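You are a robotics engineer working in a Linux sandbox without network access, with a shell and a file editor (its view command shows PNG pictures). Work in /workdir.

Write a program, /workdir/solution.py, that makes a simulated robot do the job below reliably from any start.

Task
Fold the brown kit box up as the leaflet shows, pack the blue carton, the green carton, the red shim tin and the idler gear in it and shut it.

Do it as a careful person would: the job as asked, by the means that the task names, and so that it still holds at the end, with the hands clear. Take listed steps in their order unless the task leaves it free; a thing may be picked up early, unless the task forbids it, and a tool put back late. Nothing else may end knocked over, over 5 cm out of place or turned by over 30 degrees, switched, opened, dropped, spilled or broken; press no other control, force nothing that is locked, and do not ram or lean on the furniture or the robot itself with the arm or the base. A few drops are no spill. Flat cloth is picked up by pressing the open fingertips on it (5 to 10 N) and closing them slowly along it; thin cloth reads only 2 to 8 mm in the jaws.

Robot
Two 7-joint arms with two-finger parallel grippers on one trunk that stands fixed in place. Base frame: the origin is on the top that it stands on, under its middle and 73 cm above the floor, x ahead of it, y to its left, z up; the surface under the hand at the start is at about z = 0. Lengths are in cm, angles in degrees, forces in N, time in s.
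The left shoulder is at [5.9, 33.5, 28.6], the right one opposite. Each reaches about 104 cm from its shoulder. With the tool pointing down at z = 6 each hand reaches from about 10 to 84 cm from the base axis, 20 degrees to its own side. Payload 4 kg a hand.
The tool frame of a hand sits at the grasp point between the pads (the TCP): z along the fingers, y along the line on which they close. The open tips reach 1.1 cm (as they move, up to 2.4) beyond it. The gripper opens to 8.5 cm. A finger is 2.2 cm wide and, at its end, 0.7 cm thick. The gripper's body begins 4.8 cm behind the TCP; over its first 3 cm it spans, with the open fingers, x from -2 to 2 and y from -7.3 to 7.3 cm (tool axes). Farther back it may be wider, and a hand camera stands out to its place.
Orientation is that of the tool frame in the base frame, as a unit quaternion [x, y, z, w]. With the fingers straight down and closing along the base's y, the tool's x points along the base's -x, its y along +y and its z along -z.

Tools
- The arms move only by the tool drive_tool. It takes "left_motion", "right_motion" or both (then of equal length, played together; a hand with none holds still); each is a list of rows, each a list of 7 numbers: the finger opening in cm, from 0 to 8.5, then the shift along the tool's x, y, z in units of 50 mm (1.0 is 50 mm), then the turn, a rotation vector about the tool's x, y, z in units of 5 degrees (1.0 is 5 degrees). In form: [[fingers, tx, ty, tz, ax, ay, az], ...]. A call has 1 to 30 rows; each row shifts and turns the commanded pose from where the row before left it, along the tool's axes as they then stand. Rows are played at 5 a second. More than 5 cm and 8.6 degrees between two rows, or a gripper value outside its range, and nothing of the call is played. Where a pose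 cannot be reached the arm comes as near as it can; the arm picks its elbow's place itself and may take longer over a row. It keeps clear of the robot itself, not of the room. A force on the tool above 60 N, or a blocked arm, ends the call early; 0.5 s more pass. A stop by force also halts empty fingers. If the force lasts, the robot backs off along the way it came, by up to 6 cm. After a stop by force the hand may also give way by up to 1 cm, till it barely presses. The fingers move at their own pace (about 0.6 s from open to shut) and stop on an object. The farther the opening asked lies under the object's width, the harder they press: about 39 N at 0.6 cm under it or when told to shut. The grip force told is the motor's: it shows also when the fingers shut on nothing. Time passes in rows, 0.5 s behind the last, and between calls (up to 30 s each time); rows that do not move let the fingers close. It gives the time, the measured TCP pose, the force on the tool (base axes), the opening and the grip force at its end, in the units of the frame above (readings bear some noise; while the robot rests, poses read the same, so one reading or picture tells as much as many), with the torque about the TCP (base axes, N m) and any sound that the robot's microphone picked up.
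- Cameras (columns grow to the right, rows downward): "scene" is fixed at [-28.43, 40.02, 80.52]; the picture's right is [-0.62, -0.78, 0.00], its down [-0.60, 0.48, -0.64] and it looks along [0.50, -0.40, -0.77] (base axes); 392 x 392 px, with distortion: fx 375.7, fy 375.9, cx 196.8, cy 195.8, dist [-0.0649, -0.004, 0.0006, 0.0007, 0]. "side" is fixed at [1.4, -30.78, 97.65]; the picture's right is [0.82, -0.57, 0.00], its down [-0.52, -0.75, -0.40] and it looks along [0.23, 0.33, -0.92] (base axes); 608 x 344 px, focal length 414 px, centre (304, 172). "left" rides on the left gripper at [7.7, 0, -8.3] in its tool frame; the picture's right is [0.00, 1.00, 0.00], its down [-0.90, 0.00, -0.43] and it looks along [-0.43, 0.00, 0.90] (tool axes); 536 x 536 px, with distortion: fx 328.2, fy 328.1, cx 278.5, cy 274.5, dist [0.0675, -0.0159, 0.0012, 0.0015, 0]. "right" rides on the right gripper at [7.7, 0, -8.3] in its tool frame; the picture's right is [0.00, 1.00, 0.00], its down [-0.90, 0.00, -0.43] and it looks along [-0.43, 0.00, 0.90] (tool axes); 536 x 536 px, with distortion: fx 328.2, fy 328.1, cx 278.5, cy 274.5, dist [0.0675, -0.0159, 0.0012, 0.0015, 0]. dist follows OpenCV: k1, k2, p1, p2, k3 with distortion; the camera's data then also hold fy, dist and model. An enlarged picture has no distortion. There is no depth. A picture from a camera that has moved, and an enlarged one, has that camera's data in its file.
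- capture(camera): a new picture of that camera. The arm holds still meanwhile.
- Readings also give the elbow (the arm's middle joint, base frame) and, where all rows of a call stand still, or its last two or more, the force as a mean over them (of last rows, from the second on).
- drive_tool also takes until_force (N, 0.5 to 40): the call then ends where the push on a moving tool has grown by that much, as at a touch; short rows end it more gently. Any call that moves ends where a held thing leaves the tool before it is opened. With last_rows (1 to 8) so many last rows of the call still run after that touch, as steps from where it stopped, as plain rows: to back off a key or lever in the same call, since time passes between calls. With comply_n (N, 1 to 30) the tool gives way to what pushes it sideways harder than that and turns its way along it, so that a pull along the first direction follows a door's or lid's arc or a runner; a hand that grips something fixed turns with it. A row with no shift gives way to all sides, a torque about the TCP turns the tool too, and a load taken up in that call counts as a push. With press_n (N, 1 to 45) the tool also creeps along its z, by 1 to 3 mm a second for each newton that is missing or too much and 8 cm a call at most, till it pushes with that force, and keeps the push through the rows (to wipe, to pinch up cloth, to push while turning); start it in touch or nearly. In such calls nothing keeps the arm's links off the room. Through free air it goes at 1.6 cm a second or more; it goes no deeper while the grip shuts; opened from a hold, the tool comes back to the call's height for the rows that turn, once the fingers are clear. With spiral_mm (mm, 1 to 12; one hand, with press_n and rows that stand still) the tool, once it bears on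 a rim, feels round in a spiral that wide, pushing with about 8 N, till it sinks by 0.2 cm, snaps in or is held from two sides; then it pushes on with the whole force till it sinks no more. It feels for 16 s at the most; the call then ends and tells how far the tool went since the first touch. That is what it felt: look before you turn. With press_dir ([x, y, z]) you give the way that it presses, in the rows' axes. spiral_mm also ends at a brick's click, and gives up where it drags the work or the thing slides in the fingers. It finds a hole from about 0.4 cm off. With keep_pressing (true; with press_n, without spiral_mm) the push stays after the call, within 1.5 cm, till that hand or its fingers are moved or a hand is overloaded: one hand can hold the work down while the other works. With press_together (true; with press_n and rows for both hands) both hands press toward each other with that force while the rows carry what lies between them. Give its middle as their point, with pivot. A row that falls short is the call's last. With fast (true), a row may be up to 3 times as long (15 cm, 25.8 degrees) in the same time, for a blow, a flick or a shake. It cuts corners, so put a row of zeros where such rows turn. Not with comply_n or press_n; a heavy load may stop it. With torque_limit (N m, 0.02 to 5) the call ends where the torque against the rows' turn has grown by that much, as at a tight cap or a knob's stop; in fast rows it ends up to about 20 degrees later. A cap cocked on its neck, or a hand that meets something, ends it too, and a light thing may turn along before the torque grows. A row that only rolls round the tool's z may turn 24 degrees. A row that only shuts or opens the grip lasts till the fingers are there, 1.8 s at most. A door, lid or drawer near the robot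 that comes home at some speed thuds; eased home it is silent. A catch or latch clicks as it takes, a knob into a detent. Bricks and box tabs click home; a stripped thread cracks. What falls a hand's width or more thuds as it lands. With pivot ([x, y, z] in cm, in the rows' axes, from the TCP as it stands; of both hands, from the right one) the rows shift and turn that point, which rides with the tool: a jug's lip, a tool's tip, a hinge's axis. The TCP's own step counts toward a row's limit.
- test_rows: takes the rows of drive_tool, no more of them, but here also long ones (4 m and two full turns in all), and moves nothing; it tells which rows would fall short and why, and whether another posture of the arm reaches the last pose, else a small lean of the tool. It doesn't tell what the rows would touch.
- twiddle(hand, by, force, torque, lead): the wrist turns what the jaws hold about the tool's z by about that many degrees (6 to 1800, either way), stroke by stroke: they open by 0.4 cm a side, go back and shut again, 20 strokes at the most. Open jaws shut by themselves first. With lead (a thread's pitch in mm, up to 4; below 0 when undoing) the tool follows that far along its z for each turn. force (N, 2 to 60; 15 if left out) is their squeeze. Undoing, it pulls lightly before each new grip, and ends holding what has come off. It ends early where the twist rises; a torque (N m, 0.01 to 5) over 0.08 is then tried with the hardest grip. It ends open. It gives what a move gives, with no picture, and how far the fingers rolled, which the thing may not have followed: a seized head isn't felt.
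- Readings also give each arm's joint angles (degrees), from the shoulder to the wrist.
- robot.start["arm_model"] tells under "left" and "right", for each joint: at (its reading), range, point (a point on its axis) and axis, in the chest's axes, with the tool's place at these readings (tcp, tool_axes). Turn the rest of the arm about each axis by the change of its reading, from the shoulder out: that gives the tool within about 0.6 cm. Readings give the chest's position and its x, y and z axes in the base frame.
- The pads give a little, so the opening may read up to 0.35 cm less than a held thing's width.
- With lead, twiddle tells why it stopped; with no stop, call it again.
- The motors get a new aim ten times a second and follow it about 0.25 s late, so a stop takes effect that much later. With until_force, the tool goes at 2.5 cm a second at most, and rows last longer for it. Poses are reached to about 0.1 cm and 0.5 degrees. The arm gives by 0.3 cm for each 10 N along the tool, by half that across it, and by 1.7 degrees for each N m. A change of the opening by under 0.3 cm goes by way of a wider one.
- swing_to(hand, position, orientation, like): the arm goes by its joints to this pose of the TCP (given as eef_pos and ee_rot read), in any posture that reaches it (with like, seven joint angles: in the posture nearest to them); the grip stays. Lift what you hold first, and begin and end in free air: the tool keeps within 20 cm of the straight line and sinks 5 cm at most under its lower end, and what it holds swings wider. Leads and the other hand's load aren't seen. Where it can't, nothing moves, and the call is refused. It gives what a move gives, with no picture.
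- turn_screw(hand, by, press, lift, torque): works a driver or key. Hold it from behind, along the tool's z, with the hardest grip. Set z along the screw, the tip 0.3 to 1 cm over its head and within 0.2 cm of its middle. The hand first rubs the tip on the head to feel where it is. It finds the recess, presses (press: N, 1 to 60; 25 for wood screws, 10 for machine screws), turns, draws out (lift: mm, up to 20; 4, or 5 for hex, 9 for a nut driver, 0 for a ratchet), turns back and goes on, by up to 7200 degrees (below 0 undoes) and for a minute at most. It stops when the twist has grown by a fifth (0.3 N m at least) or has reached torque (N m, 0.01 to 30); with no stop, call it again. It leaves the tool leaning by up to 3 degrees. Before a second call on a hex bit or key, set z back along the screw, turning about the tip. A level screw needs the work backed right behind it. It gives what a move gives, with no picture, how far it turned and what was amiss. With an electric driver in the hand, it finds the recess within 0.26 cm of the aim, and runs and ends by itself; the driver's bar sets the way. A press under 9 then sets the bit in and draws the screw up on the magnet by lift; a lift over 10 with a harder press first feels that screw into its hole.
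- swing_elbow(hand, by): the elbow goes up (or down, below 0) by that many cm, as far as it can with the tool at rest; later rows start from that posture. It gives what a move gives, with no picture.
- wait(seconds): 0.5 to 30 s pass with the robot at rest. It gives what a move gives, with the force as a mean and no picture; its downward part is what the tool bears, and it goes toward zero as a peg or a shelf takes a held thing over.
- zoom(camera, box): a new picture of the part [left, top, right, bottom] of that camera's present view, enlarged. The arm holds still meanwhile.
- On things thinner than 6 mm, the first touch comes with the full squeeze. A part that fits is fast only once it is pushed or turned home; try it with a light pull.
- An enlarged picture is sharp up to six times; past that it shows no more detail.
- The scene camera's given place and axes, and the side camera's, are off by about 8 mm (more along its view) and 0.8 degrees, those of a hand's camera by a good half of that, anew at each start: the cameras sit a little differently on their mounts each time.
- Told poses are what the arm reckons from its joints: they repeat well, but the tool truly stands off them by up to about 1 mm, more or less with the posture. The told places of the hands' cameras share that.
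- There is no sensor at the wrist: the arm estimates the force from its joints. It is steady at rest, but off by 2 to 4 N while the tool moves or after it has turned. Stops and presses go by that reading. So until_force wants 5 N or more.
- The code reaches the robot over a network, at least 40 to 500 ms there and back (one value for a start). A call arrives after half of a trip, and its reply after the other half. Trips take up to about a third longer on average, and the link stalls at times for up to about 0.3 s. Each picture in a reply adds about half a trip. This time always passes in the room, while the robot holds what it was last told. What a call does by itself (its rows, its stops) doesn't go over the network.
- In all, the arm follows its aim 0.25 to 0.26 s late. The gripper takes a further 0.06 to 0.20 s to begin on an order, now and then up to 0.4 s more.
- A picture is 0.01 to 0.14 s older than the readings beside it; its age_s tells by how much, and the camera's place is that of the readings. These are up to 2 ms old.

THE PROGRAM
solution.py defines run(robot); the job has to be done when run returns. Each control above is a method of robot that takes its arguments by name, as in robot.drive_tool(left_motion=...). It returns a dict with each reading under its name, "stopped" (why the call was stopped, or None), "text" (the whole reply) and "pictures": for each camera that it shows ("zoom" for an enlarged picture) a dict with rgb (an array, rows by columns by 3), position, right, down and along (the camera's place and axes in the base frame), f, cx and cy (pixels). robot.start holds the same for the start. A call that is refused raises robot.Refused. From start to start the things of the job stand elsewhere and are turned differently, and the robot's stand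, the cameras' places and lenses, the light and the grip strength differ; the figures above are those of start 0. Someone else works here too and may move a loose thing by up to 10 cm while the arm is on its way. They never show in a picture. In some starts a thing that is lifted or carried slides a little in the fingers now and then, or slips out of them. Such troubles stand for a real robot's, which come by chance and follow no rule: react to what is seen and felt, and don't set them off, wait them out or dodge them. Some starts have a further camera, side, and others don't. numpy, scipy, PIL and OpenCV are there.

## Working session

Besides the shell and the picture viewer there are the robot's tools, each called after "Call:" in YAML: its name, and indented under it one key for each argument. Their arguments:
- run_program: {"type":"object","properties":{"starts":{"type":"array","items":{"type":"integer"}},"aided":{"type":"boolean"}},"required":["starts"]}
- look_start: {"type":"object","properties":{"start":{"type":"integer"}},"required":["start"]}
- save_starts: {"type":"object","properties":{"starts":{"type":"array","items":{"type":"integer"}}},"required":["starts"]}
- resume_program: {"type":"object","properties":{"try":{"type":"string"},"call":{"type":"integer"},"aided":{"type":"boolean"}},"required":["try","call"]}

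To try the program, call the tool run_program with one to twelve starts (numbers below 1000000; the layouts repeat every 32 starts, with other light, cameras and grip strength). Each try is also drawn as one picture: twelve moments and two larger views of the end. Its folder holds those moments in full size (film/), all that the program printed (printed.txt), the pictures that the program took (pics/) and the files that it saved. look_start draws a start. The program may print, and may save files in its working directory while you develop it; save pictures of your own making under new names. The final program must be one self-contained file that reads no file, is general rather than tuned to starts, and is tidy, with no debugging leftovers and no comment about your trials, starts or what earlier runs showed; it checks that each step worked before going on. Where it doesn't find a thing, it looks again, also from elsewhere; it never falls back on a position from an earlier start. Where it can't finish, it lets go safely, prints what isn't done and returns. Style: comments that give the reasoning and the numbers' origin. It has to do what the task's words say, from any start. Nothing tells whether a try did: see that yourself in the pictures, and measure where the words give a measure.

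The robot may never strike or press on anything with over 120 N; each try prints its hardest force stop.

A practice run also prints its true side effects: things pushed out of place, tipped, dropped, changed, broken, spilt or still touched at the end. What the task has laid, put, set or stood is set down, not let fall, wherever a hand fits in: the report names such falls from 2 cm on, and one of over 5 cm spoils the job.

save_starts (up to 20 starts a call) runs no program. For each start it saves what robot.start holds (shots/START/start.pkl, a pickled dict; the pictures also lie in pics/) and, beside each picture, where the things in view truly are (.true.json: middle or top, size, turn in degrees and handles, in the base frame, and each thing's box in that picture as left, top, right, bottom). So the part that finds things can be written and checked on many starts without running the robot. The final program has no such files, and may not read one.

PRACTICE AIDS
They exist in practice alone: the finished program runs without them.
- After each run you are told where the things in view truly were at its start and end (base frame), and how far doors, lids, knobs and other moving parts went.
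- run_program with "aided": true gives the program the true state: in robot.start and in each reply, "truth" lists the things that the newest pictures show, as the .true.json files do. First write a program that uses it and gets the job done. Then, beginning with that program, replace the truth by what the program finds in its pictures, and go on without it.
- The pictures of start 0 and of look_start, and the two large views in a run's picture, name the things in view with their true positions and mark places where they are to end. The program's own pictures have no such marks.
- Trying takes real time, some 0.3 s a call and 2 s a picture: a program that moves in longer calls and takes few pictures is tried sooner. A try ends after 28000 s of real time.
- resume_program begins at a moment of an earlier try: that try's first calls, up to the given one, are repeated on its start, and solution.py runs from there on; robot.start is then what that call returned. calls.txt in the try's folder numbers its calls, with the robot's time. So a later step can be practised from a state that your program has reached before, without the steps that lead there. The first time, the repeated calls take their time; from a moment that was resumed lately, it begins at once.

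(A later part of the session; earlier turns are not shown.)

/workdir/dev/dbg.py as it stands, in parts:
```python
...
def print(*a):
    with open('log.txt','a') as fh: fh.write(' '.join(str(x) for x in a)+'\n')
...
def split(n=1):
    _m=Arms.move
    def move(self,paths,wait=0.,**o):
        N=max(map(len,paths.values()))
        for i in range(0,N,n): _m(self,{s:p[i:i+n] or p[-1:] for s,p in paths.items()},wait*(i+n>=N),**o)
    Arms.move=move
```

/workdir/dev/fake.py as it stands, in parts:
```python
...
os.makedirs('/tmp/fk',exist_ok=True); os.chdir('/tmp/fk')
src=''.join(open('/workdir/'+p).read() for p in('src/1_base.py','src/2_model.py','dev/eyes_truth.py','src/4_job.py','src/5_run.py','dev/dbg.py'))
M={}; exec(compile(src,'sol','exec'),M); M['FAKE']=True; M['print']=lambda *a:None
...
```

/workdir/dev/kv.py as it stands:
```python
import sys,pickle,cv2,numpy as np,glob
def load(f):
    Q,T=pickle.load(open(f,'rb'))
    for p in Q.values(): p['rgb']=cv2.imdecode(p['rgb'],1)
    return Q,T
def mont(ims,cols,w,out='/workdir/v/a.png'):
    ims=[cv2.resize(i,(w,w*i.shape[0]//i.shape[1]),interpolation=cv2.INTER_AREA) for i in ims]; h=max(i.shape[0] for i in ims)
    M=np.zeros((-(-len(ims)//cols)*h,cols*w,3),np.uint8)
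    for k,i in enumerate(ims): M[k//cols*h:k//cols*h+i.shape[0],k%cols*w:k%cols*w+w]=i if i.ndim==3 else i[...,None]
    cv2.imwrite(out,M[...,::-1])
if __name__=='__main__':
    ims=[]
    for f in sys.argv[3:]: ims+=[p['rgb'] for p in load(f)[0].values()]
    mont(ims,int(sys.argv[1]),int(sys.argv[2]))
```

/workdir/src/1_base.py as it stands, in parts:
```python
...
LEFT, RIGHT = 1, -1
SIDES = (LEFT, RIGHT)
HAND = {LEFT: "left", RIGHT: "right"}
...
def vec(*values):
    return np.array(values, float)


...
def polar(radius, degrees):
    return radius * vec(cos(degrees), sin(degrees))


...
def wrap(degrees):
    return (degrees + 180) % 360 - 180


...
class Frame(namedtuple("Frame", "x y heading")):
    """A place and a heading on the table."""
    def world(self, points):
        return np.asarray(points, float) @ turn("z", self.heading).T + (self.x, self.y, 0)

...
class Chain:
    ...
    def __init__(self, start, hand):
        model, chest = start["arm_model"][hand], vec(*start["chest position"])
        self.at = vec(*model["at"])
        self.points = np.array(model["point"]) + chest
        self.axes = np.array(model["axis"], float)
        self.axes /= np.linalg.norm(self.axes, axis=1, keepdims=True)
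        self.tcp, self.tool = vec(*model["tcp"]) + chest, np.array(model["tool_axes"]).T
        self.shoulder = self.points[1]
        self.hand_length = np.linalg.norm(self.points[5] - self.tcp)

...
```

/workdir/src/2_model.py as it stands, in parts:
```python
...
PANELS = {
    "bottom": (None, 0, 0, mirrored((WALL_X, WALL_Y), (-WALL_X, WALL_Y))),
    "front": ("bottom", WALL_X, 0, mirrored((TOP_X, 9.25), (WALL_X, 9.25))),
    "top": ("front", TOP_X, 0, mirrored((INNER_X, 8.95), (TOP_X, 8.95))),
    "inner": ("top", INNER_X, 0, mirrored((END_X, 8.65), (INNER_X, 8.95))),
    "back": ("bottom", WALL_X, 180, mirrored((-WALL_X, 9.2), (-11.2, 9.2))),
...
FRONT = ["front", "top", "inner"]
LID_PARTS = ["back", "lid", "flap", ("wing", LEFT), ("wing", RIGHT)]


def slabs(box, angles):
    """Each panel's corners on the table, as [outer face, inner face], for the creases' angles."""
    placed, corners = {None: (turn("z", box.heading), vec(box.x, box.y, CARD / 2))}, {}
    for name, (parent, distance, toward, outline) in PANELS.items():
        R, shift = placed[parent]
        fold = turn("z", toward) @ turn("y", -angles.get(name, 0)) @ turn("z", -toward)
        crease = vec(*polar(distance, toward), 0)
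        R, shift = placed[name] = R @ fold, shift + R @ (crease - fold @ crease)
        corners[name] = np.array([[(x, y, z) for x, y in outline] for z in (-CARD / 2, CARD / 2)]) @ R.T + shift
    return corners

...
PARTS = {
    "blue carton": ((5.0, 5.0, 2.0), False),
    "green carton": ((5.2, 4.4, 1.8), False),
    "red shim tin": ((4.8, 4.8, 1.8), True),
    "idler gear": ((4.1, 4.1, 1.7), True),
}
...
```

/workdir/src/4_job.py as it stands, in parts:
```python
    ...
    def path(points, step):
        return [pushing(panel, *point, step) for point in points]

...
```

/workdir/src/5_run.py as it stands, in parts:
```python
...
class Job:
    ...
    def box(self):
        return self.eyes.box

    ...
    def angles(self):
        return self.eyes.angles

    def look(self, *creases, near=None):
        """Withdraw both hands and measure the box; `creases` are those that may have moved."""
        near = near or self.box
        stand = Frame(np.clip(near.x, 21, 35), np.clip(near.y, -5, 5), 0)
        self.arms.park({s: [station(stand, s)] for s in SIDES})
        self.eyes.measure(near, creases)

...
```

```bash
cd /workdir && cat > src/3_eyes.py <<'E'
# ---------------------------------------------------------------- seeing

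def morph(mask, operation, size):
    kernel = cv2.getStructuringElement(cv2.MORPH_ELLIPSE, (int(size) | 1,) * 2)
    return cv2.morphologyEx(mask.astype(np.uint8), operation, kernel) > 0


def signed_distance(mask):
    """Each pixel's distance from the mask's edge, negative inside."""
    inside, outside = (cv2.distanceTransform(m.astype(np.uint8), cv2.DIST_L2, 5) for m in (mask, ~mask))
    return np.where(mask, 0.5 - inside, outside - 0.5).clip(-99, 99)


def sample(image, pixels):
    return ndimage.map_coordinates(image, pixels[:, ::-1].T, order=1, mode="nearest")


def along_edges(corners, count):
    """Points along the sides of a polygon, or of several stacked ones."""
    return np.linspace(corners, np.roll(corners, 1, -2), count, endpoint=False).reshape(-1, 3)


def climb(score, start, steps, levels):
    """Pattern search: take any of the steps that raises the score; when none does, halve them."""
    best, value, steps = vec(*start), score(start), np.array(steps, float)
    for _ in range(levels):
        before = None
        while value != before:
            before = value
            for step in np.r_[steps, -steps]:
                if (trial := score(best + step)) > value:
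                    best, value = best + step, trial
        steps /= 2
    return value, best


class View:
    """One picture of a hand camera, freed of its distortion and its colour cast."""

    # What the open fingers cover, with a margin: the right half, in focal lengths from the centre.
    FINGERS = [(0, 0.62), (0.42, 0.62), (0.28, 0.38), (0.28, 0.09), (0.56, 0.09), (1, 0.5), (1, 1), (0, 1)]
    TRUNK = [[(*polar(6.3, a), z) for a in range(0, 360, 20) for z in (0, 4.5)],
             list(itertools.product((-7, 7.5), (-4.5, 4.5), (4, 12)))]

    def __init__(self, picture, mount):
        self.mount = mount  # the camera's shift and turn from its told place, shared by its views
        self.position = vec(*picture["position"])
        self.axes = np.array([picture[axis] for axis in ("right", "down", "along")])
        self.f, self.centre = picture["f"], vec(picture["cx"], picture["cy"])
        given, ideal = (np.array([[self.f, 0, self.centre[0]], [0, fy, self.centre[1]], [0, 0, 1]])
                        for fy in (picture.get("fy", self.f), self.f))
        rgb = cv2.undistort(picture["rgb"], given, vec(*picture.get("dist", [0] * 5)), None, ideal)
        self.shape = rgb.shape[:2]

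        hidden = np.ones(self.shape, np.uint8)
        hidden[8:-8, 8:-8] = 0
        cv2.fillPoly(hidden, [np.int32(self.centre + self.f * np.array(self.FINGERS) * (s, 1)) for s in SIDES], 1)
        self.hidden = (hidden | self.draw(self.TRUNK)) > 0

        # In logarithms shade only adds to `light`, and a colour cast only shifts the two tints.
        # The cast is that of the commonest tint near neutral: the grey table's.
        r, g, b = np.log(cv2.GaussianBlur(np.float32(rgb), (0, 0), 0.8) + 4).transpose(2, 0, 1)
        self.light, warm, green = (r + g + b) / 3, r - b, g - (r + b) / 2
        grey = ~self.hidden & (abs(warm) < 0.3) & (abs(green) < 0.15)
        grey &= abs(warm - np.percentile(warm[grey], 25)) < 0.12
        grey &= self.light >= np.median(self.light[grey])
        self.warm, self.green = warm - np.median(warm[grey]), green - np.median(green[grey])
        self.light -= np.median(self.light[grey])

        # Card is 0.37 warmer than the table, and up to 0.55 in the shade.
        card = (self.warm > 0.18) & (self.warm < 0.75) & (abs(self.green - 0.1 * self.warm) < 0.13)
        self.card = morph(morph(card, cv2.MORPH_CLOSE, 5), cv2.MORPH_OPEN, 3)
        self.card_edge = signed_distance(self.card)
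        self.card_votes = self.votes(self.card)[::2, ::2].copy()
        self.contrast = np.hypot(*np.gradient(self.light))

    def camera(self):
        """The camera's corrected place and axes."""
        return (self.position + self.mount[:3] @ self.axes,
                cv2.Rodrigues(np.radians(self.mount[3:]))[0].T @ self.axes)

    def project(self, points):
        """The points' pixels, and how many pixels a centimetre covers at each."""
        position, axes = self.camera()
        local = (np.asarray(points, float).reshape(-1, 3) - position) @ axes.T
        scale = self.f / np.maximum(local[:, 2], 1)
        return self.centre + local[:, :2] * scale[:, None], scale

    def on_level(self, pixel, z):
        """Where a pixel's ray comes down to the height z."""
        position, axes = self.camera()
        ray = vec(*(pixel - self.centre) / self.f, 1) @ axes
        return position + ray * (z - position[2]) / min(ray[2], -0.01)

    def draw(self, bodies, shrink=1):
        """The mask of convex bodies, each given by its corners."""
        mask = np.zeros([-(-n // shrink) for n in self.shape], np.uint8)
        for corners in bodies:
            cv2.fillConvexPoly(mask, cv2.convexHull(np.int32(self.project(corners)[0] * 8 / shrink)), 1, shift=3)
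        return mask

    def votes(self, mask):
        """+1 where a pixel speaks for a body, -1 where against it, 0 where it cannot tell."""
        return np.float32(np.where(mask, 1, -1) * ~self.hidden)

    def tally(self, votes, bodies):
        """The sum of the votes that the bodies cover."""
        mask = self.draw(bodies, round(self.shape[0] / len(votes)))
        return cv2.mean(votes, mask)[0] * cv2.countNonZero(mask)


def settle_box(views, guesses, creases):
    """Roughly: the (place, angles) near one of the guesses in which the box covers the card best."""
    def search(box, angles, free, levels):
        def state(values):
            return Frame(*values[:3]), {**angles, **dict(zip(free, np.clip(values[3:], -60, 120)))}

        def score(values):
            bodies = slabs(*state(values)).values()
            return sum(view.tally(view.card_votes, bodies) for view in views)

        # Besides single steps: a turn about the lid, and bend passed on from one crease to the next.
        single = np.diag([2, 2, 8] + [16] * len(free))
        swivel = np.r_[polar(1.5, box.heading + 90), 6, np.zeros(len(free))]
        value, best = climb(score, [*box, *(angles[c] for c in free)],
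                            [*single, swivel, *(single[3:-1] - single[4:])], levels)
        return value, state(best)

    placed = sorted((search(*guess, [], 2) for guess in guesses), key=lambda result: -result[0])
    return max((search(*guess, creases, 4) for _, guess in placed[:2]), key=lambda result: result[0])[1]


def fit_box(views, box, angles, creases, mounts=()):
    """Finely: lay the model's outline on the card's edge, and correct the cameras' `mounts` too.

    Gives the place, the angles, and the share of the outline that lies within 0.3 cm of the edge.
    """
    def state(values):
        for mount, correction in zip(mounts, values[3 + len(creases):].reshape(-1, 6)):
            mount[:] = correction
        return Frame(*values[:3]), {**angles, **dict(zip(creases, values[3:]))}

    def edge_points(values):
        return np.concatenate([along_edges(slab, 10) for slab in slabs(*state(values)).values()])

    def outlines(values):
        points, bodies = edge_points(values), slabs(*state(values)).values()
        for view in views:
            pixels = view.project(points)[0]
            depth = -sample(signed_distance(morph(view.draw(bodies), cv2.MORPH_CLOSE, 9)), pixels)
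            yield view, (depth < 1.2) & (sample(np.float32(view.hidden), pixels) == 0)

    def misses(values, chosen):
        points = edge_points(values)
        projected = [(view, *view.project(points[on])) for view, on in chosen]
        return np.concatenate([sample(view.card_edge, pixels) / scale for view, pixels, scale in projected])

    start = values = np.concatenate([box, [angles[c] for c in creases], *mounts])
    # Weak springs to the first guess hold what the pictures leave open.
    springs = np.r_[[0.01] * 3, [0.01] * len(creases), [0.15] * 6 * len(mounts)]
    for tolerance in (0.4, 0.15, 0.1):
        chosen = list(outlines(values))
        values = least_squares(lambda v: np.r_[tolerance * np.arctan(misses(v, chosen) / tolerance), springs * (v - start)],
                               values, x_scale="jac", ftol=1e-4, max_nfev=15).x
    found = abs(misses(values, outlines(values))) < 0.3
    return *state(values), found.sum() / max(len(found), 100)


def ear_angle(views, box, angles, ear):
    """A folded ear stands against card, so it is placed by the contrast along its cut edges."""
    def support(angle):
        points = along_edges(slabs(box, {**angles, ear: angle})[ear].mean(0), 12)
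        return sum(sample(edges, view.project(points)[0]).mean() for view, edges in images)

    images = [(view, cv2.GaussianBlur(np.minimum(view.contrast, 0.06), (0, 0), 1.5)) for view in views]
    return max(range(-60, 122, 2), key=support)


E
cat > dev/vis.py <<'E'
import sys,glob,time,os; sys.path.insert(0,'/workdir/dev')
from kv import *
exec(''.join(open('/workdir/src/'+p).read() for p in('1_base.py','2_model.py','3_eyes.py')))
np.set_printoptions(precision=2,suppress=True,linewidth=170)
def V(f,mounts):
    Q,T=load(f); return [View(Q[HAND[s]],mounts[s]) for s in SIDES if HAND[s] in Q],T
def overlay(v,rgb,bodies,col=(0,255,0)):
    for c in cv2.findContours(v.draw(bodies),cv2.RETR_LIST,cv2.CHAIN_APPROX_NONE)[0]: cv2.polylines(rgb,[c],True,col,1)
    return rgb
def show(v):
    L=v.light+5.1; r=L+v.warm/2-v.green/3; b=L-v.warm/2-v.green/3; g=L+v.green*2/3
    im=np.exp(np.dstack([r,g,b]))*np.where(v.hidden,.6,1)[...,None]; return np.ascontiguousarray(im.clip(0,255).astype(np.uint8))
def err(b,T): return np.array([b.x-T[0][0],b.y-T[0][1],wrap(b.heading-T[0][2])])
FLATA={k:0 for k in PANELS}
E
cat > /tmp/t.py <<'E'
exec(open('/workdir/dev/vis.py').read())
ims=[];CAL={}
for d in sorted(glob.glob('runs/05[37]_*')):
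    m={s:np.zeros(6) for s in SIDES}; t=time.time()
    v1,T=V(d+'/k01_survey.pkl',m); v2,T=V(d+'/k02_first.pkl',m); vs=v1+v2; t1=time.time()
    b,a=settle_box(vs,[(Frame(*(vec(18,0)+polar(5.5,h)),h),FLATA) for h in range(0,360,45)],[]); t2=time.time()
    b0,_,q0=fit_box(vs,b,a,[])
    b1,_,q=fit_box(vs,b,a,[],list(m.values())); CAL[d]=(b1,m)
    print(d[-2:],err(b,T),err(b0,T),err(b1,T),f'{q0:.2f} {q:.2f}',m[1],m[-1],f'{t1-t:.1f} {t2-t1:.1f} {time.time()-t2:.1f}')
    if d[-2:] in('92',): ims+=[overlay(v,show(v),slabs(b1,a).values()) for v in vs]
mont(ims,2,536); pickle.dump({k:(tuple(b),m) for k,(b,m) in CAL.items()},open('/tmp/cal.pkl','wb'))
E
python3 /tmp/t.py
```

```text
32 [-0.12 -0.36  0.25] [ 0.1  -0.37  0.67] [-0.13 -0.11  0.35] 0.69 0.91 [-0.28 -0.1  -0.12 -0.51  0.06  0.3 ] [-0.54 -0.06 -0.02 -0.59  0.31  0.02] 0.1 1.0 0.8
36 [-0.06  0.39 -1.  ] [ 0.01  0.23 -1.45] [-0.04  0.11  0.08] 0.57 0.94 [ 0.18  0.33 -0.54 -0.52 -0.14 -0.34] [-0.19 -0.22 -0.23  0.02  0.    0.16] 0.1 1.1 0.6
43 [-0.1  -0.15  0.  ] [-0.05 -0.32  0.18] [-0.12 -0.   -0.13] 0.83 0.97 [-0.42  0.11 -0.01 -0.03  0.2  -0.25] [-0.06  0.01  0.29 -0.41 -0.27  0.12] 0.1 0.9 0.6
49 [-0.25  0.15 -1.  ] [-0.03  0.15 -0.85] [-0.11 -0.04 -0.19] 0.74 0.92 [ 0.14  0.19 -0.68 -0.74  0.19 -0.19] [-0.1  -0.34 -0.19 -0.39  0.18 -0.78] 0.1 1.0 0.7
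57 [-0.2  0.2  0. ] [-0.09  0.19  0.09] [-0.15 -0.16  0.38] 0.83 1.00 [ 0.4   0.13  0.44 -0.16  0.09  0.39] [ 0.38  0.14 -0.51 -0.11 -0.03 -0.45] 0.1 0.9 0.7
60 [-0.62  0.25  0.  ] [ 0.26 -0.57  0.02] [-0.    0.07 -0.07] 0.47 0.92 [-0.33  0.33 -1.03 -0.26  0.23  0.39] [-0.26  0.01 -1.29 -0.32 -0.63  0.14] 0.1 0.9 1.0
64 [ 0.35  0.07 -0.25] [ 0.51  0.07 -0.65] [-0.09  0.25 -0.55] 0.62 0.91 [ 0.03  0.15  0.01 -0.64 -0.57  0.74] [ 0.25  0.26  0.34 -0.16  0.06  0.11] 0.1 0.9 0.6
67 [-0.14 -0.31  1.25] [-0.19 -0.27  2.04] [-0.08 -0.23  0.69] 0.49 0.94 [ 0.18 -0.97  0.35 -0.43  0.   -0.34] [ 0.16 -0.12 -0.26 -0.61  0.88 -0.61] 0.1 1.0 0.8
69 [-0.45  0.1   1.  ] [-0.36  0.29  1.18] [-0.06  0.13 -0.09] 0.61 0.97 [ 0.03 -0.52 -0.77 -0.28 -0.03  0.13] [ 0.32  0.07  0.84  0.04 -0.19  0.13] 0.1 1.0 0.8
73 [-0.38 -0.21  0.  ] [-0.27 -0.24  0.79] [-0.12 -0.04  0.38] 0.73 0.97 [-0.5   0.06 -0.62  0.04  0.27  0.18] [ 0.03 -0.14 -0.44 -0.68 -0.08 -0.1 ] 0.1 0.8 0.7
75 [-0.1  0.1  0. ] [0.04 0.05 0.06] [ 0.06  0.13 -0.63] 0.70 0.98 [ 0.34 -0.22  0.3  -0.15 -0.41  0.69] [ 0.16  0.23  0.09 -0.11 -0.95  0.18] 0.1 1.0 0.8
78 [ 0.11 -0.02  0.  ] [-0.15  0.02  0.24] [0.01 0.09 0.52] 0.67 1.00 [-0.48  0.31  0.38  0.24 -0.03 -0.23] [ 0.17 -0.02 -0.29  0.3  -0.16 -0.06] 0.1 1.0 0.9
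89 [-0.    0.12  0.  ] [0.   0.18 0.18] [-0.13  0.02 -0.02] 0.81 0.99 [ 0.01 -0.29 -0.03 -0.52  0.25 -0.06] [ 0.39  0.29 -0.37 -0.23 -0.13  0.11] 0.1 0.9 0.6
92 [ 0.   -0.15  0.  ] [ 0.01 -0.15  0.42] [ 0.    0.01 -0.11] 0.68 0.93 [-0.65  0.04 -1.01 -0.55  0.05  0.38] [ 0.03  0.1  -0.23 -0.13 -0.4   0.08] 0.1 1.0 0.9
```

View /workdir/v/a.png

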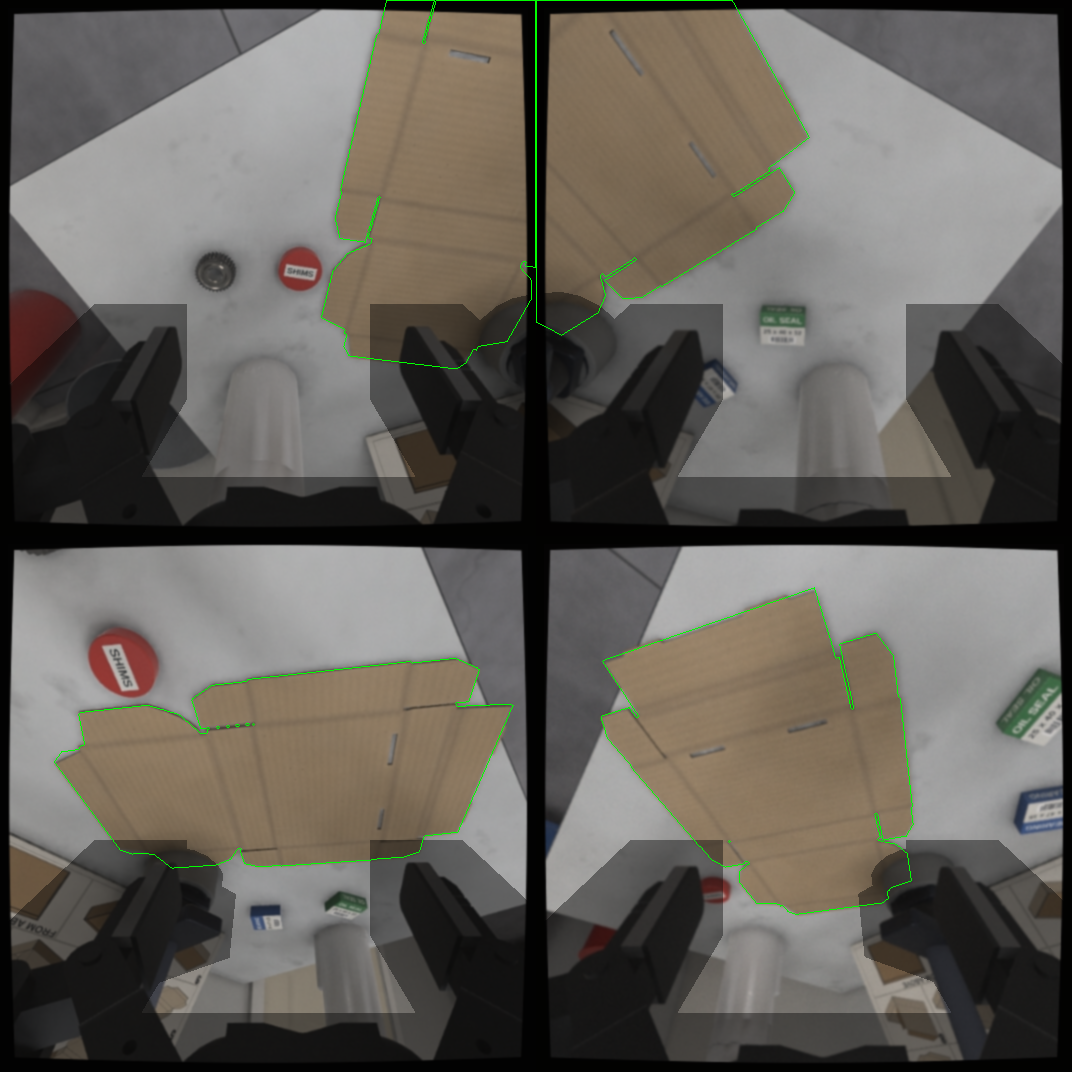

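```bash
cd /workdir && python3 - <<'E'
p='src/3_eyes.py'; s=open(p).read()
s=s.replace('''        hidden = np.ones(self.shape, np.uint8)
        hidden[8:-8, 8:-8] = 0
''','''        frame = cv2.undistort(np.ones(self.shape, np.uint8), given, dist, None, ideal)
        hidden = 1 - cv2.erode(frame, np.ones((11, 11)), borderValue=0)
''').replace('''        rgb = cv2.undistort(picture["rgb"], given, vec(*picture.get("dist", [0] * 5)), None, ideal)
''','''        dist = vec(*picture.get("dist", [0] * 5))
        rgb = cv2.undistort(picture["rgb"], given, dist, None, ideal)
''')
s+='''def part_body(name, place):
    (length, width, height), is_round = PARTS[name]
    outline = ([polar(length / 2, a) for a in range(0, 360, 24)] if is_round
               else list(itertools.product((-length / 2, length / 2), (-width / 2, width / 2))))
    return place.world([(*point, z) for point in outline for z in (0, height)])


def label_body(name, place):
    """A carton's white label: its top, but for a band of 42 per cent along one long side."""
    (length, width, height), _ = PARTS[name]
    return place.world([(x, y, height) for x in (-length / 2, length / 2) for y in (-width / 2, 0.08 * width)])


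def spot_parts(view):
    """{name: (certainty, place)} for the parts that lie in full view.

    Cartons and tin are known by their colours.  The gear is as grey as the table and now
    darker, now brighter, so it is known by its fine pattern, once the printed parts are ruled out.
    """
    tint = np.hypot(view.warm, 1.5 * view.green)
    pattern = morph(view.contrast > 0.035, cv2.MORPH_CLOSE, 9)
    ground = view.card | ((tint < 0.15) & (view.light > -0.5))
    colours = {"blue carton": view.warm < -0.25,
               "green carton": (view.green > 0.12) & (view.green > view.warm),
               "red shim tin": (view.green < -0.15) & (view.warm > 0.35),
               "idler gear": pattern & (tint < 0.2) & ~view.card}
    taken, found = view.hidden.copy(), {}
    for name, colour in colours.items():
        is_round = PARTS[name][1]
        mask = morph(colour & ~taken, cv2.MORPH_CLOSE, 7)
        mask = morph(ndimage.binary_fill_holes(mask), cv2.MORPH_OPEN, 13) if is_round else morph(mask, cv2.MORPH_OPEN, 3)
        count, blobs, stats, middles = cv2.connectedComponentsWithStats(np.uint8(mask))
        for i in range(1, count):
            middle = view.on_level(middles[i], 1)
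            area = view.draw([part_body(name, Frame(*middle[:2], 0))]).sum()
            on_table = -9 < middle[0] < 52 and abs(middle[1]) < 56
            if not (on_table and area > 500 and (0.6 if is_round else 0.15) < stats[i, cv2.CC_STAT_AREA] / area < 1.8):
                continue
            certainty, place = fit_part(view, name, middle, mask, pattern | mask)
            body = view.draw([part_body(name, place)]) > 0
            around = morph(body, cv2.MORPH_DILATE, 0.8 * area ** 0.5) & ~body
            if (view.hidden[body].mean() < 0.1 and ground[around].mean() > 0.3
                    and certainty > found.get(name, (0.65,))[0]):
                found[name] = certainty, place
        if name in found:
            taken |= morph(view.draw([part_body(name, found[name][1])]), cv2.MORPH_DILATE, 7)
    return found


def fit_part(view, name, near, colour, solid):
    """Lay a part's model on the masks of its colour and of anything solid: (overlap, place)."""
    is_round = PARTS[name][1]
    (column, row), reach = np.int32(view.project(near)[0][0]), int(7 * view.project(near)[1][0])
    window = np.s_[max(row - reach, 0):row + reach, max(column - reach, 0):column + reach]
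    colour_votes, solid_votes = view.votes(colour)[window], view.votes(solid)[window]

    def masks(values):
        body = view.draw([part_body(name, Frame(*values))])[window]
        return body, body if is_round else body & ~view.draw([label_body(name, Frame(*values))])[window]

    def score(values):
        body, painted = masks(values)
        return (painted * colour_votes).sum() + (0 if is_round else 0.5 * (body * solid_votes).sum())

    steps = np.diag([0.8, 0.8, 16])[:2 if is_round else 3]
    rough = [climb(score, (*near[:2], heading), steps, 2) for heading in range(0, 360, 360 if is_round else 60)]
    _, best = climb(score, max(rough, key=lambda result: result[0])[1], steps / 4, 3)
    body, painted = (mask > 0 for mask in masks(best))
    seen = colour[window] & morph(body, cv2.MORPH_DILATE, reach / 3)
    return (seen & painted).sum() / max((seen | painted).sum(), 1), Frame(*best)


'''
open(p,'w').write(s)
p='src/2_model.py'; s=open(p).read()
s=s.replace('''LID_PARTS = ["back", "lid", "flap", ("wing", LEFT), ("wing", RIGHT)]
''','''LID_PARTS = ["back", "lid", "flap", ("wing", LEFT), ("wing", RIGHT)]

# The shapes in which the card comes to rest when a crease has been worked on.
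SHAPES = {
    "front": [dict(zip(FRONT + [("side", LEFT), ("side", RIGHT)], angles))
              for angles in ((0, 30, 40), (51, 56, 48), (90, 80, 99, 90, 90))],
    "back": [dict(zip(LID_PARTS, angles))
             for angles in ((38, 5), (38, 5, 45, 96, 96), (40, 47, 50, 96, 96), (87, 94, 85, 95, 95))],
}
for side in SIDES:
    SHAPES["side", side] = [{("side", side): 87, ("front ear", side): -35, ("back ear", side): -35}]
    SHAPES.update({(ear, side): [{(ear, side): 88}] for ear in ("front ear", "back ear")})
''')
open(p,'w').write(s)
E
cat > dev/vbox.py <<'E'
exec(open('/workdir/dev/vis.py').read())
from collections import defaultdict
R=defaultdict(list); ims=[]
for d in sorted(glob.glob(sys.argv[1])):
    m={s:np.zeros(6) for s in SIDES}
    v1,T=V(d+'/k01_survey.pkl',m); v2,T=V(d+'/k02_first.pkl',m); vs=v1+v2
    b,a=settle_box(vs,[(Frame(*(vec(18,0)+polar(5.5,h)),h),FLATA) for h in range(0,360,45)],[])
    b,_,q=fit_box(vs,b,a,[],list(m.values())); R['survey'].append([*err(b,T),q,0])
    steps=[l.split()[2] for l in open(d+'/log.txt') if l[0]=='#']; steps=[x for x in steps if x not in('raise_lid','fold_wing','end')]
    ns=ne=0
    for st,f in zip(steps,sorted(glob.glob(d+'/k*look.pkl'))):
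        t=time.time(); vs,T=V(f,m); cr=[]; near=b
        if st=='raise_side': cr=[('side',SIDES[ns])]; ns+=1
        if st=='fold_ear': s=SIDES[ne%2]; cr=[('front ear',s),('side',s)] if ne<2 else [('back ear',s)]; st+=str(ne//2); ne+=1
        if 'front' in st: cr=FRONT
        if st in('fold_flap','shut_lid'): cr=LID_PARTS
        if st in('drag','carry','fold_flap'): near=Frame(*(T[0]+np.random.uniform(-1,1,3)*(1,1,4)))
        b,a=settle_box(vs,[(p,{**a,**sh}) for p in {near,b} for sh in [{}]+(SHAPES[cr[0]] if cr else [])],cr)
        b,a,q=fit_box(vs,b,a,cr)
        if 'ear' in st: a[cr[0]]=ear_angle(vs,b,a,cr[0])
        R[st].append([*err(b,T),q,time.time()-t]+[a[c]-T[1][c] for c in cr])
        if st=='fold_flap': print(d[-2:],vec(*[a[c] for c in cr]),T[1]['lid'],T[1]['flap'])
        if st==os.environ.get('S') and len(ims)<6: ims+=[overlay(v,show(v),slabs(b,a).values()) for v in vs]
for k,r in R.items(): print(f'{k:12s}{len(r):3d} min',np.min(r,0),'\n                max',np.max(r,0),'mean',np.mean(r,0)[:3])
if ims: mont(ims,3,450)
E
S=fold_flap python3 dev/vbox.py 'runs/057_*'
```

```text
64 [41.53 -0.08 22.73 97.04 99.02] 2.2 44.0
67 [15.31 28.28 25.26 99.94 97.85] 29.8 38.9
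69 [ 20.66  24.78  24.44 103.23  98.93] 24.0 41.0
73 [ 39.2    7.25  23.29 102.85  96.59] 3.2 43.9
75 [ 36.92   7.05  27.85 101.18  98.16] 2.8 44.6
78 [ 38.58   5.16  23.86 100.73  97.25] 2.4 44.5
89 [ 37.6    6.5   25.57 101.39  97.22] 1.4 44.9
92 [38.05  5.79 18.98 99.26 96.64] 0.4 45.4
survey        8 min [-0.12 -0.22 -0.66  0.91  0.  ] 
                max [0.06 0.27 0.68 1.   0.  ] mean [-0.05  0.05  0.02]
transfer     42 min [-0.22 -0.25 -0.68  0.82  0.17] 
                max [0.06 0.25 0.69 1.   0.3 ] mean [-0.06  0.04 -0.13]
drag         24 min [-0.22 -0.28 -1.09  0.89  0.31] 
                max [0.05 0.22 0.76 1.   0.4 ] mean [-0.06 -0.01 -0.18]
raise_side   16 min [-0.23 -0.27 -1.23  0.99  0.43 -2.83] 
                max [0.05 0.21 0.89 1.   0.59 3.13] mean [-0.07  0.02 -0.09]
fold_ear0    16 min [-0.25 -0.19 -0.44  0.99  0.5  -2.6  -2.63] 
                max [0.12 0.22 0.98 1.   0.67 0.1  2.16] mean [-0.06  0.04 -0.03]
roll_front    8 min [ -0.19  -0.25  -0.67   0.97   0.8    0.9  -62.55 -27.22] 
                max [ 0.09  0.2   0.95  1.    1.47  6.53 20.94 65.49] mean [-0.02  0.02  0.02]
carry        24 min [-0.28 -0.24 -1.49  0.81  0.32] 
                max [0.13 0.24 0.77 0.99 0.75] mean [-0.04  0.03 -0.29]
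fold_ear1    16 min [-0.18 -0.23 -0.74  0.93  0.46 -2.4 ] 
                max [0.11 0.26 0.7  0.99 0.66 1.  ] mean [-0.02  0.03 -0.09]
fold_flap     8 min [ -0.26  -0.25  -0.6    0.93   1.21 -41.65  -2.28 -26.42   1.14   1.04] 
                max [  0.05   0.19   0.72   0.97   1.79 -18.09   5.39 -13.64   6.95   3.32] mean [-0.01  0.02 -0.17]
shut_lid     11 min [ -0.26  -0.23  -0.86   0.99   0.89 -45.34  -5.44 -22.16 -10.   -15.01] 
                max [ 0.08  0.3   1.04  1.    1.8   3.55 17.95 15.7   2.6  16.8 ] mean [-0.02 -0.01  0.17]
catch_front   5 min [ -0.22  -0.13  -0.99   0.99   0.62  -1.26 -11.3   -5.1 ] 
                max [ 0.11  0.22  0.82  1.    0.84 44.6   4.3  -0.2 ] mean [-0.04  0.04 -0.1 ]
lock_front    4 min [ -0.08   0.01  -0.55   0.98   0.56  -0.1  -19.8    2.7 ] 
                max [ 0.05  0.22  0.15  1.    0.75 43.82 -1.3   7.8 ] mean [-0.01  0.09 -0.2 ]
transfer,transfer  1 min [ 0.01  0.11 -0.14  0.82  0.19] 
                max [ 0.01  0.11 -0.14  0.82  0.19] mean [ 0.01  0.11 -0.14]
```

View /workdir/v/a.png

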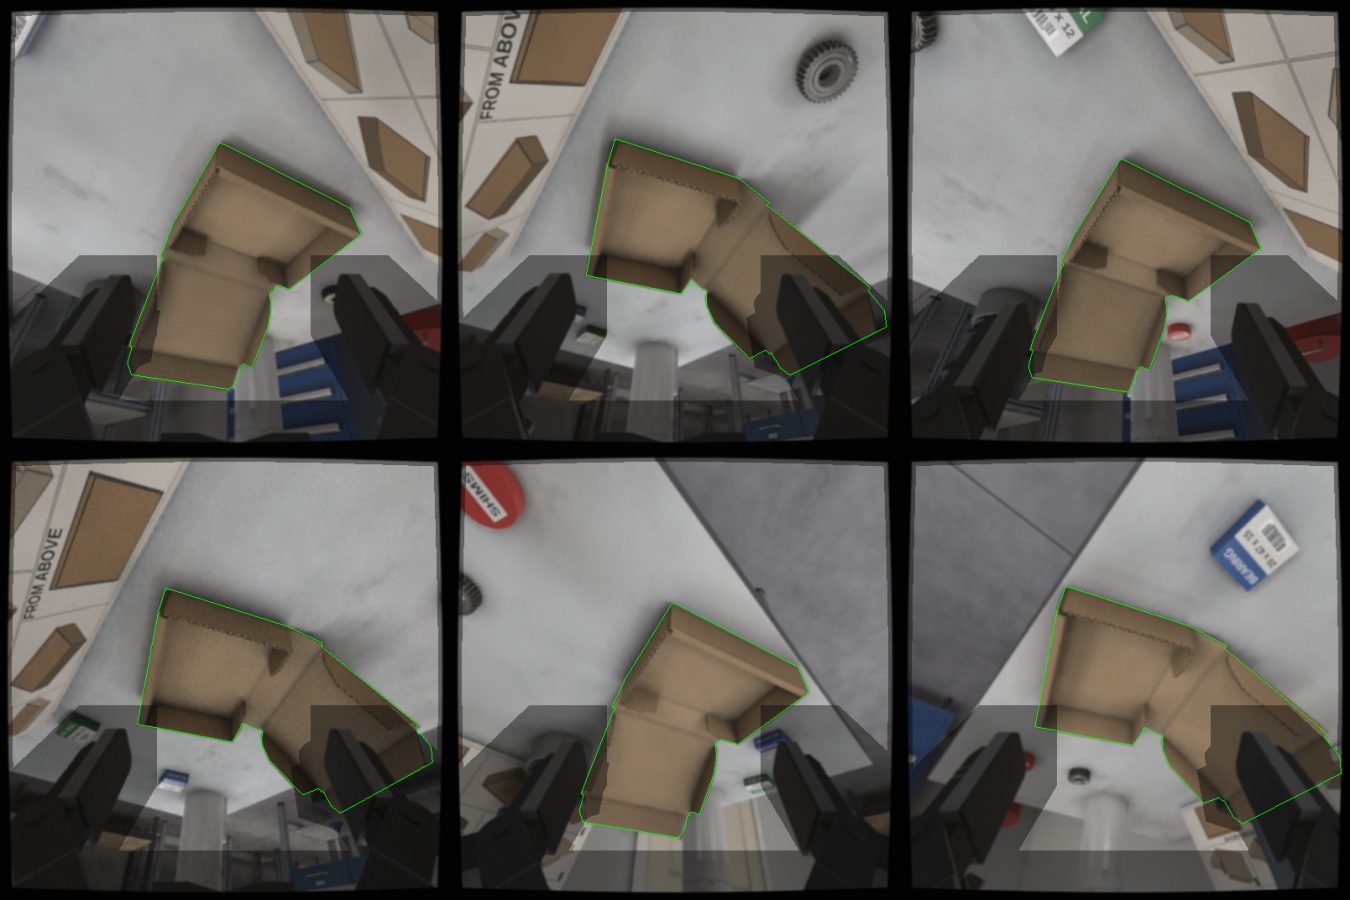

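```bash
cd /workdir && python3 - <<'E'
p='src/3_eyes.py'; s=open(p).read()
s=s.replace('''def settle_box(views''','''def box_state(values, angles, creases):
    """Place and angles for a list of x, y, heading and the angles of these creases."""
    stops = {"front": 91, "back": 91, "lid": 97}  # on the ears, and on the flap's end
    changed = {crease: np.clip(value, -60, stops.get(crease, 120)) for crease, value in zip(creases, values[3:])}
    return Frame(*values[:3]), {**angles, **changed}


def settle_box(views''')
s=s.replace('''        def state(values):
            return Frame(*values[:3]), {**angles, **dict(zip(free, np.clip(values[3:], -60, 120)))}

''','').replace("            bodies = slabs(*state(values)).values()\n","            bodies = slabs(*box_state(values, angles, free)).values()\n").replace("return value, state(best)","return value, box_state(best, angles, free)")
s=s.replace("return Frame(*values[:3]), {**angles, **dict(zip(creases, values[3:]))}","return box_state(values, angles, creases)")
open(p,'w').write(s)
E
sed -i "s/if st=='fold_flap': print(d\[-2:\],/if st in os.environ.get('P',''): print(d[-2:],st,/" dev/vbox.py
cat > dev/vpart.py <<'E'
exec(open('/workdir/dev/vis.py').read())
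from collections import defaultdict
R=defaultdict(list); ims=[]; miss=defaultdict(int); tt=[]
def crop(v,p,bodies,txt):
    im=overlay(v,show(v),bodies); u=v.project(p)[0][0]; im=cv2.getRectSubPix(im,(150,150),tuple(map(float,u.clip(0,535)))); cv2.putText(im,txt,(2,12),0,.4,(255,255,0)); ims.append(im)
for d in sorted(glob.glob(sys.argv[1])):
    m={s:np.zeros(6) for s in SIDES}; fs=sorted(glob.glob(d+'/k*.pkl'))
    vs=V(fs[0],m)[0]+V(fs[1],m)[0]
    b,a=settle_box(vs,[(Frame(*(vec(18,0)+polar(5.5,h)),h),FLATA) for h in range(0,360,45)],[]); fit_box(vs,b,a,[],list(m.values()))
    for i,f in enumerate(fs[:-1]):
        kind=f.split('_')[2].split('.')[0]
        if kind=='look' and i%3: continue
        vs,T=V(f,m)
        for v in vs:
            t=time.time(); F=spot_parts(v); tt.append(time.time()-t)
            for n,p in T[2].items():
                p=Frame(*p); inbox=np.hypot(p.x-T[0][0],p.y-T[0][1])<8; tag=f'{d[-2:]} k{i+1} {n[0]}'
                if n in F:
                    q,g=F[n]; e=np.hypot(g.x-p.x,g.y-p.y); h=0 if PARTS[n][1] else abs((g.heading-p.heading+45)%90-45)
                    if e>1.2 or h>12: crop(v,(g.x,g.y,1),[part_body(n,g)],tag+f' e{e:.1f} q{q:.2f}')
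                    else: R[n,'inbox' if inbox else kind].append((e,h,q))
                else:
                    u=v.project(part_body(n,p))[0]
                    if (sample(np.float32(v.hidden),u)>0).mean()<.05 and v.project((p.x,p.y,1))[1][0]>6.5:
                        miss[n,'inbox' if inbox else kind]+=1
                        if not inbox: crop(v,(p.x,p.y,1),[],tag+' miss')
for k in sorted({*R,*miss}):
    r=R[k] or [(0,0,0)]; print(k,len(R[k]),'miss',miss[k],'mean',np.mean(r,0),'max',np.max(r,0)[:2],'minq',round(np.min(r,0)[2],2))
print(np.mean(tt),max(tt),len(ims))
if ims: mont(ims[:50],10,150)
E
P="shut_lid catch_front" python3 dev/vbox.py 'runs/057_*' | grep '^[0-9]' & python3 dev/vpart.py 'runs/05[37]_*'; wait
```

```text
('blue carton', 'first') 10 miss 0 mean [0.34 2.5  0.78] max [1.07 7.  ] minq 0.7
('blue carton', 'inbox') 8 miss 21 mean [0.63 2.12 0.73] max [0.92 4.  ] minq 0.65
('blue carton', 'look') 27 miss 0 mean [0.41 2.59 0.79] max [1.02 7.  ] minq 0.69
('blue carton', 'pin') 16 miss 0 mean [0.15 0.38 0.88] max [0.31 2.  ] minq 0.75
('blue carton', 'survey') 9 miss 3 mean [0.19 0.44 0.75] max [0.52 1.  ] minq 0.7
('green carton', 'first') 11 miss 0 mean [0.49 2.45 0.85] max [0.91 9.  ] minq 0.75
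('green carton', 'inbox') 18 miss 14 mean [0.56 2.   0.74] max [0.91 7.  ] minq 0.66
('green carton', 'look') 30 miss 0 mean [0.58 2.5  0.85] max [1.03 9.  ] minq 0.68
('green carton', 'pin') 18 miss 0 mean [0.22 0.5  0.88] max [0.46 1.  ] minq 0.69
('green carton', 'survey') 10 miss 1 mean [0.23 1.   0.87] max [0.45 2.  ] minq 0.66
('idler gear', 'first') 8 miss 0 mean [0.55 0.   0.75] max [1.07 0.  ] minq 0.71
('idler gear', 'inbox') 7 miss 12 mean [0.9  0.   0.69] max [1.06 0.  ] minq 0.66
('idler gear', 'look') 27 miss 0 mean [0.51 0.   0.77] max [0.98 0.  ] minq 0.69
('idler gear', 'pin') 15 miss 0 mean [0.51 0.   0.8 ] max [0.87 0.  ] minq 0.73
('idler gear', 'survey') 9 miss 1 mean [0.54 0.   0.71] max [0.89 0.  ] minq 0.68
('red shim tin', 'first') 7 miss 0 mean [0.16 0.   0.92] max [0.27 0.  ] minq 0.89
('red shim tin', 'inbox') 28 miss 0 mean [0.55 0.   0.91] max [0.92 0.  ] minq 0.74
('red shim tin', 'look') 37 miss 0 mean [0.26 0.   0.9 ] max [0.83 0.  ] minq 0.67
('red shim tin', 'pin') 14 miss 0 mean [0.18 0.   0.93] max [0.36 0.  ] minq 0.87
('red shim tin', 'survey') 13 miss 0 mean [0.25 0.   0.92] max [0.45 0.  ] minq 0.89
0.08359822445228451 0.33930206298828125 29
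64 shut_lid [ 85.48  97.   105.    89.    87.  ] 94.2 85.3
67 shut_lid [36.74 32.56 83.67 93.67 99.16] 33.7 83.3
67 shut_lid [38.75 29.07 85.78 96.75 96.46] 33.7 83.3
67 shut_lid [35.81 29.19 84.4  98.69 97.02] 33.2 83.1
67 shut_lid [36.52 28.09 84.97 98.67 97.19] 33.2 83.1
69 catch_front [91. 80. 99.] -0.2 0
69 shut_lid [85.68 97.   71.   93.   95.  ] 94.0 85.5
73 catch_front [88.22 80.   99.  ] -0.2 0
73 shut_lid [ 87.27  97.    85.   115.    80.63] 93.8 85.7
75 catch_front [91. 82. 99.] -0.2 0.0
75 shut_lid [91.   97.   71.19 93.   95.  ] 94.0 85.6
78 shut_lid [91.   97.   70.71 93.   95.  ] 93.8 85.7
89 catch_front [91. 80. 99.] -0.2 0.0
89 shut_lid [ 91.    97.   103.    83.27  91.  ] 94.2 85.3
92 catch_front [91. 80. 99.] -0.2 0.0
92 shut_lid [91.   97.   70.27 93.   95.  ] 93.7 85.8
```

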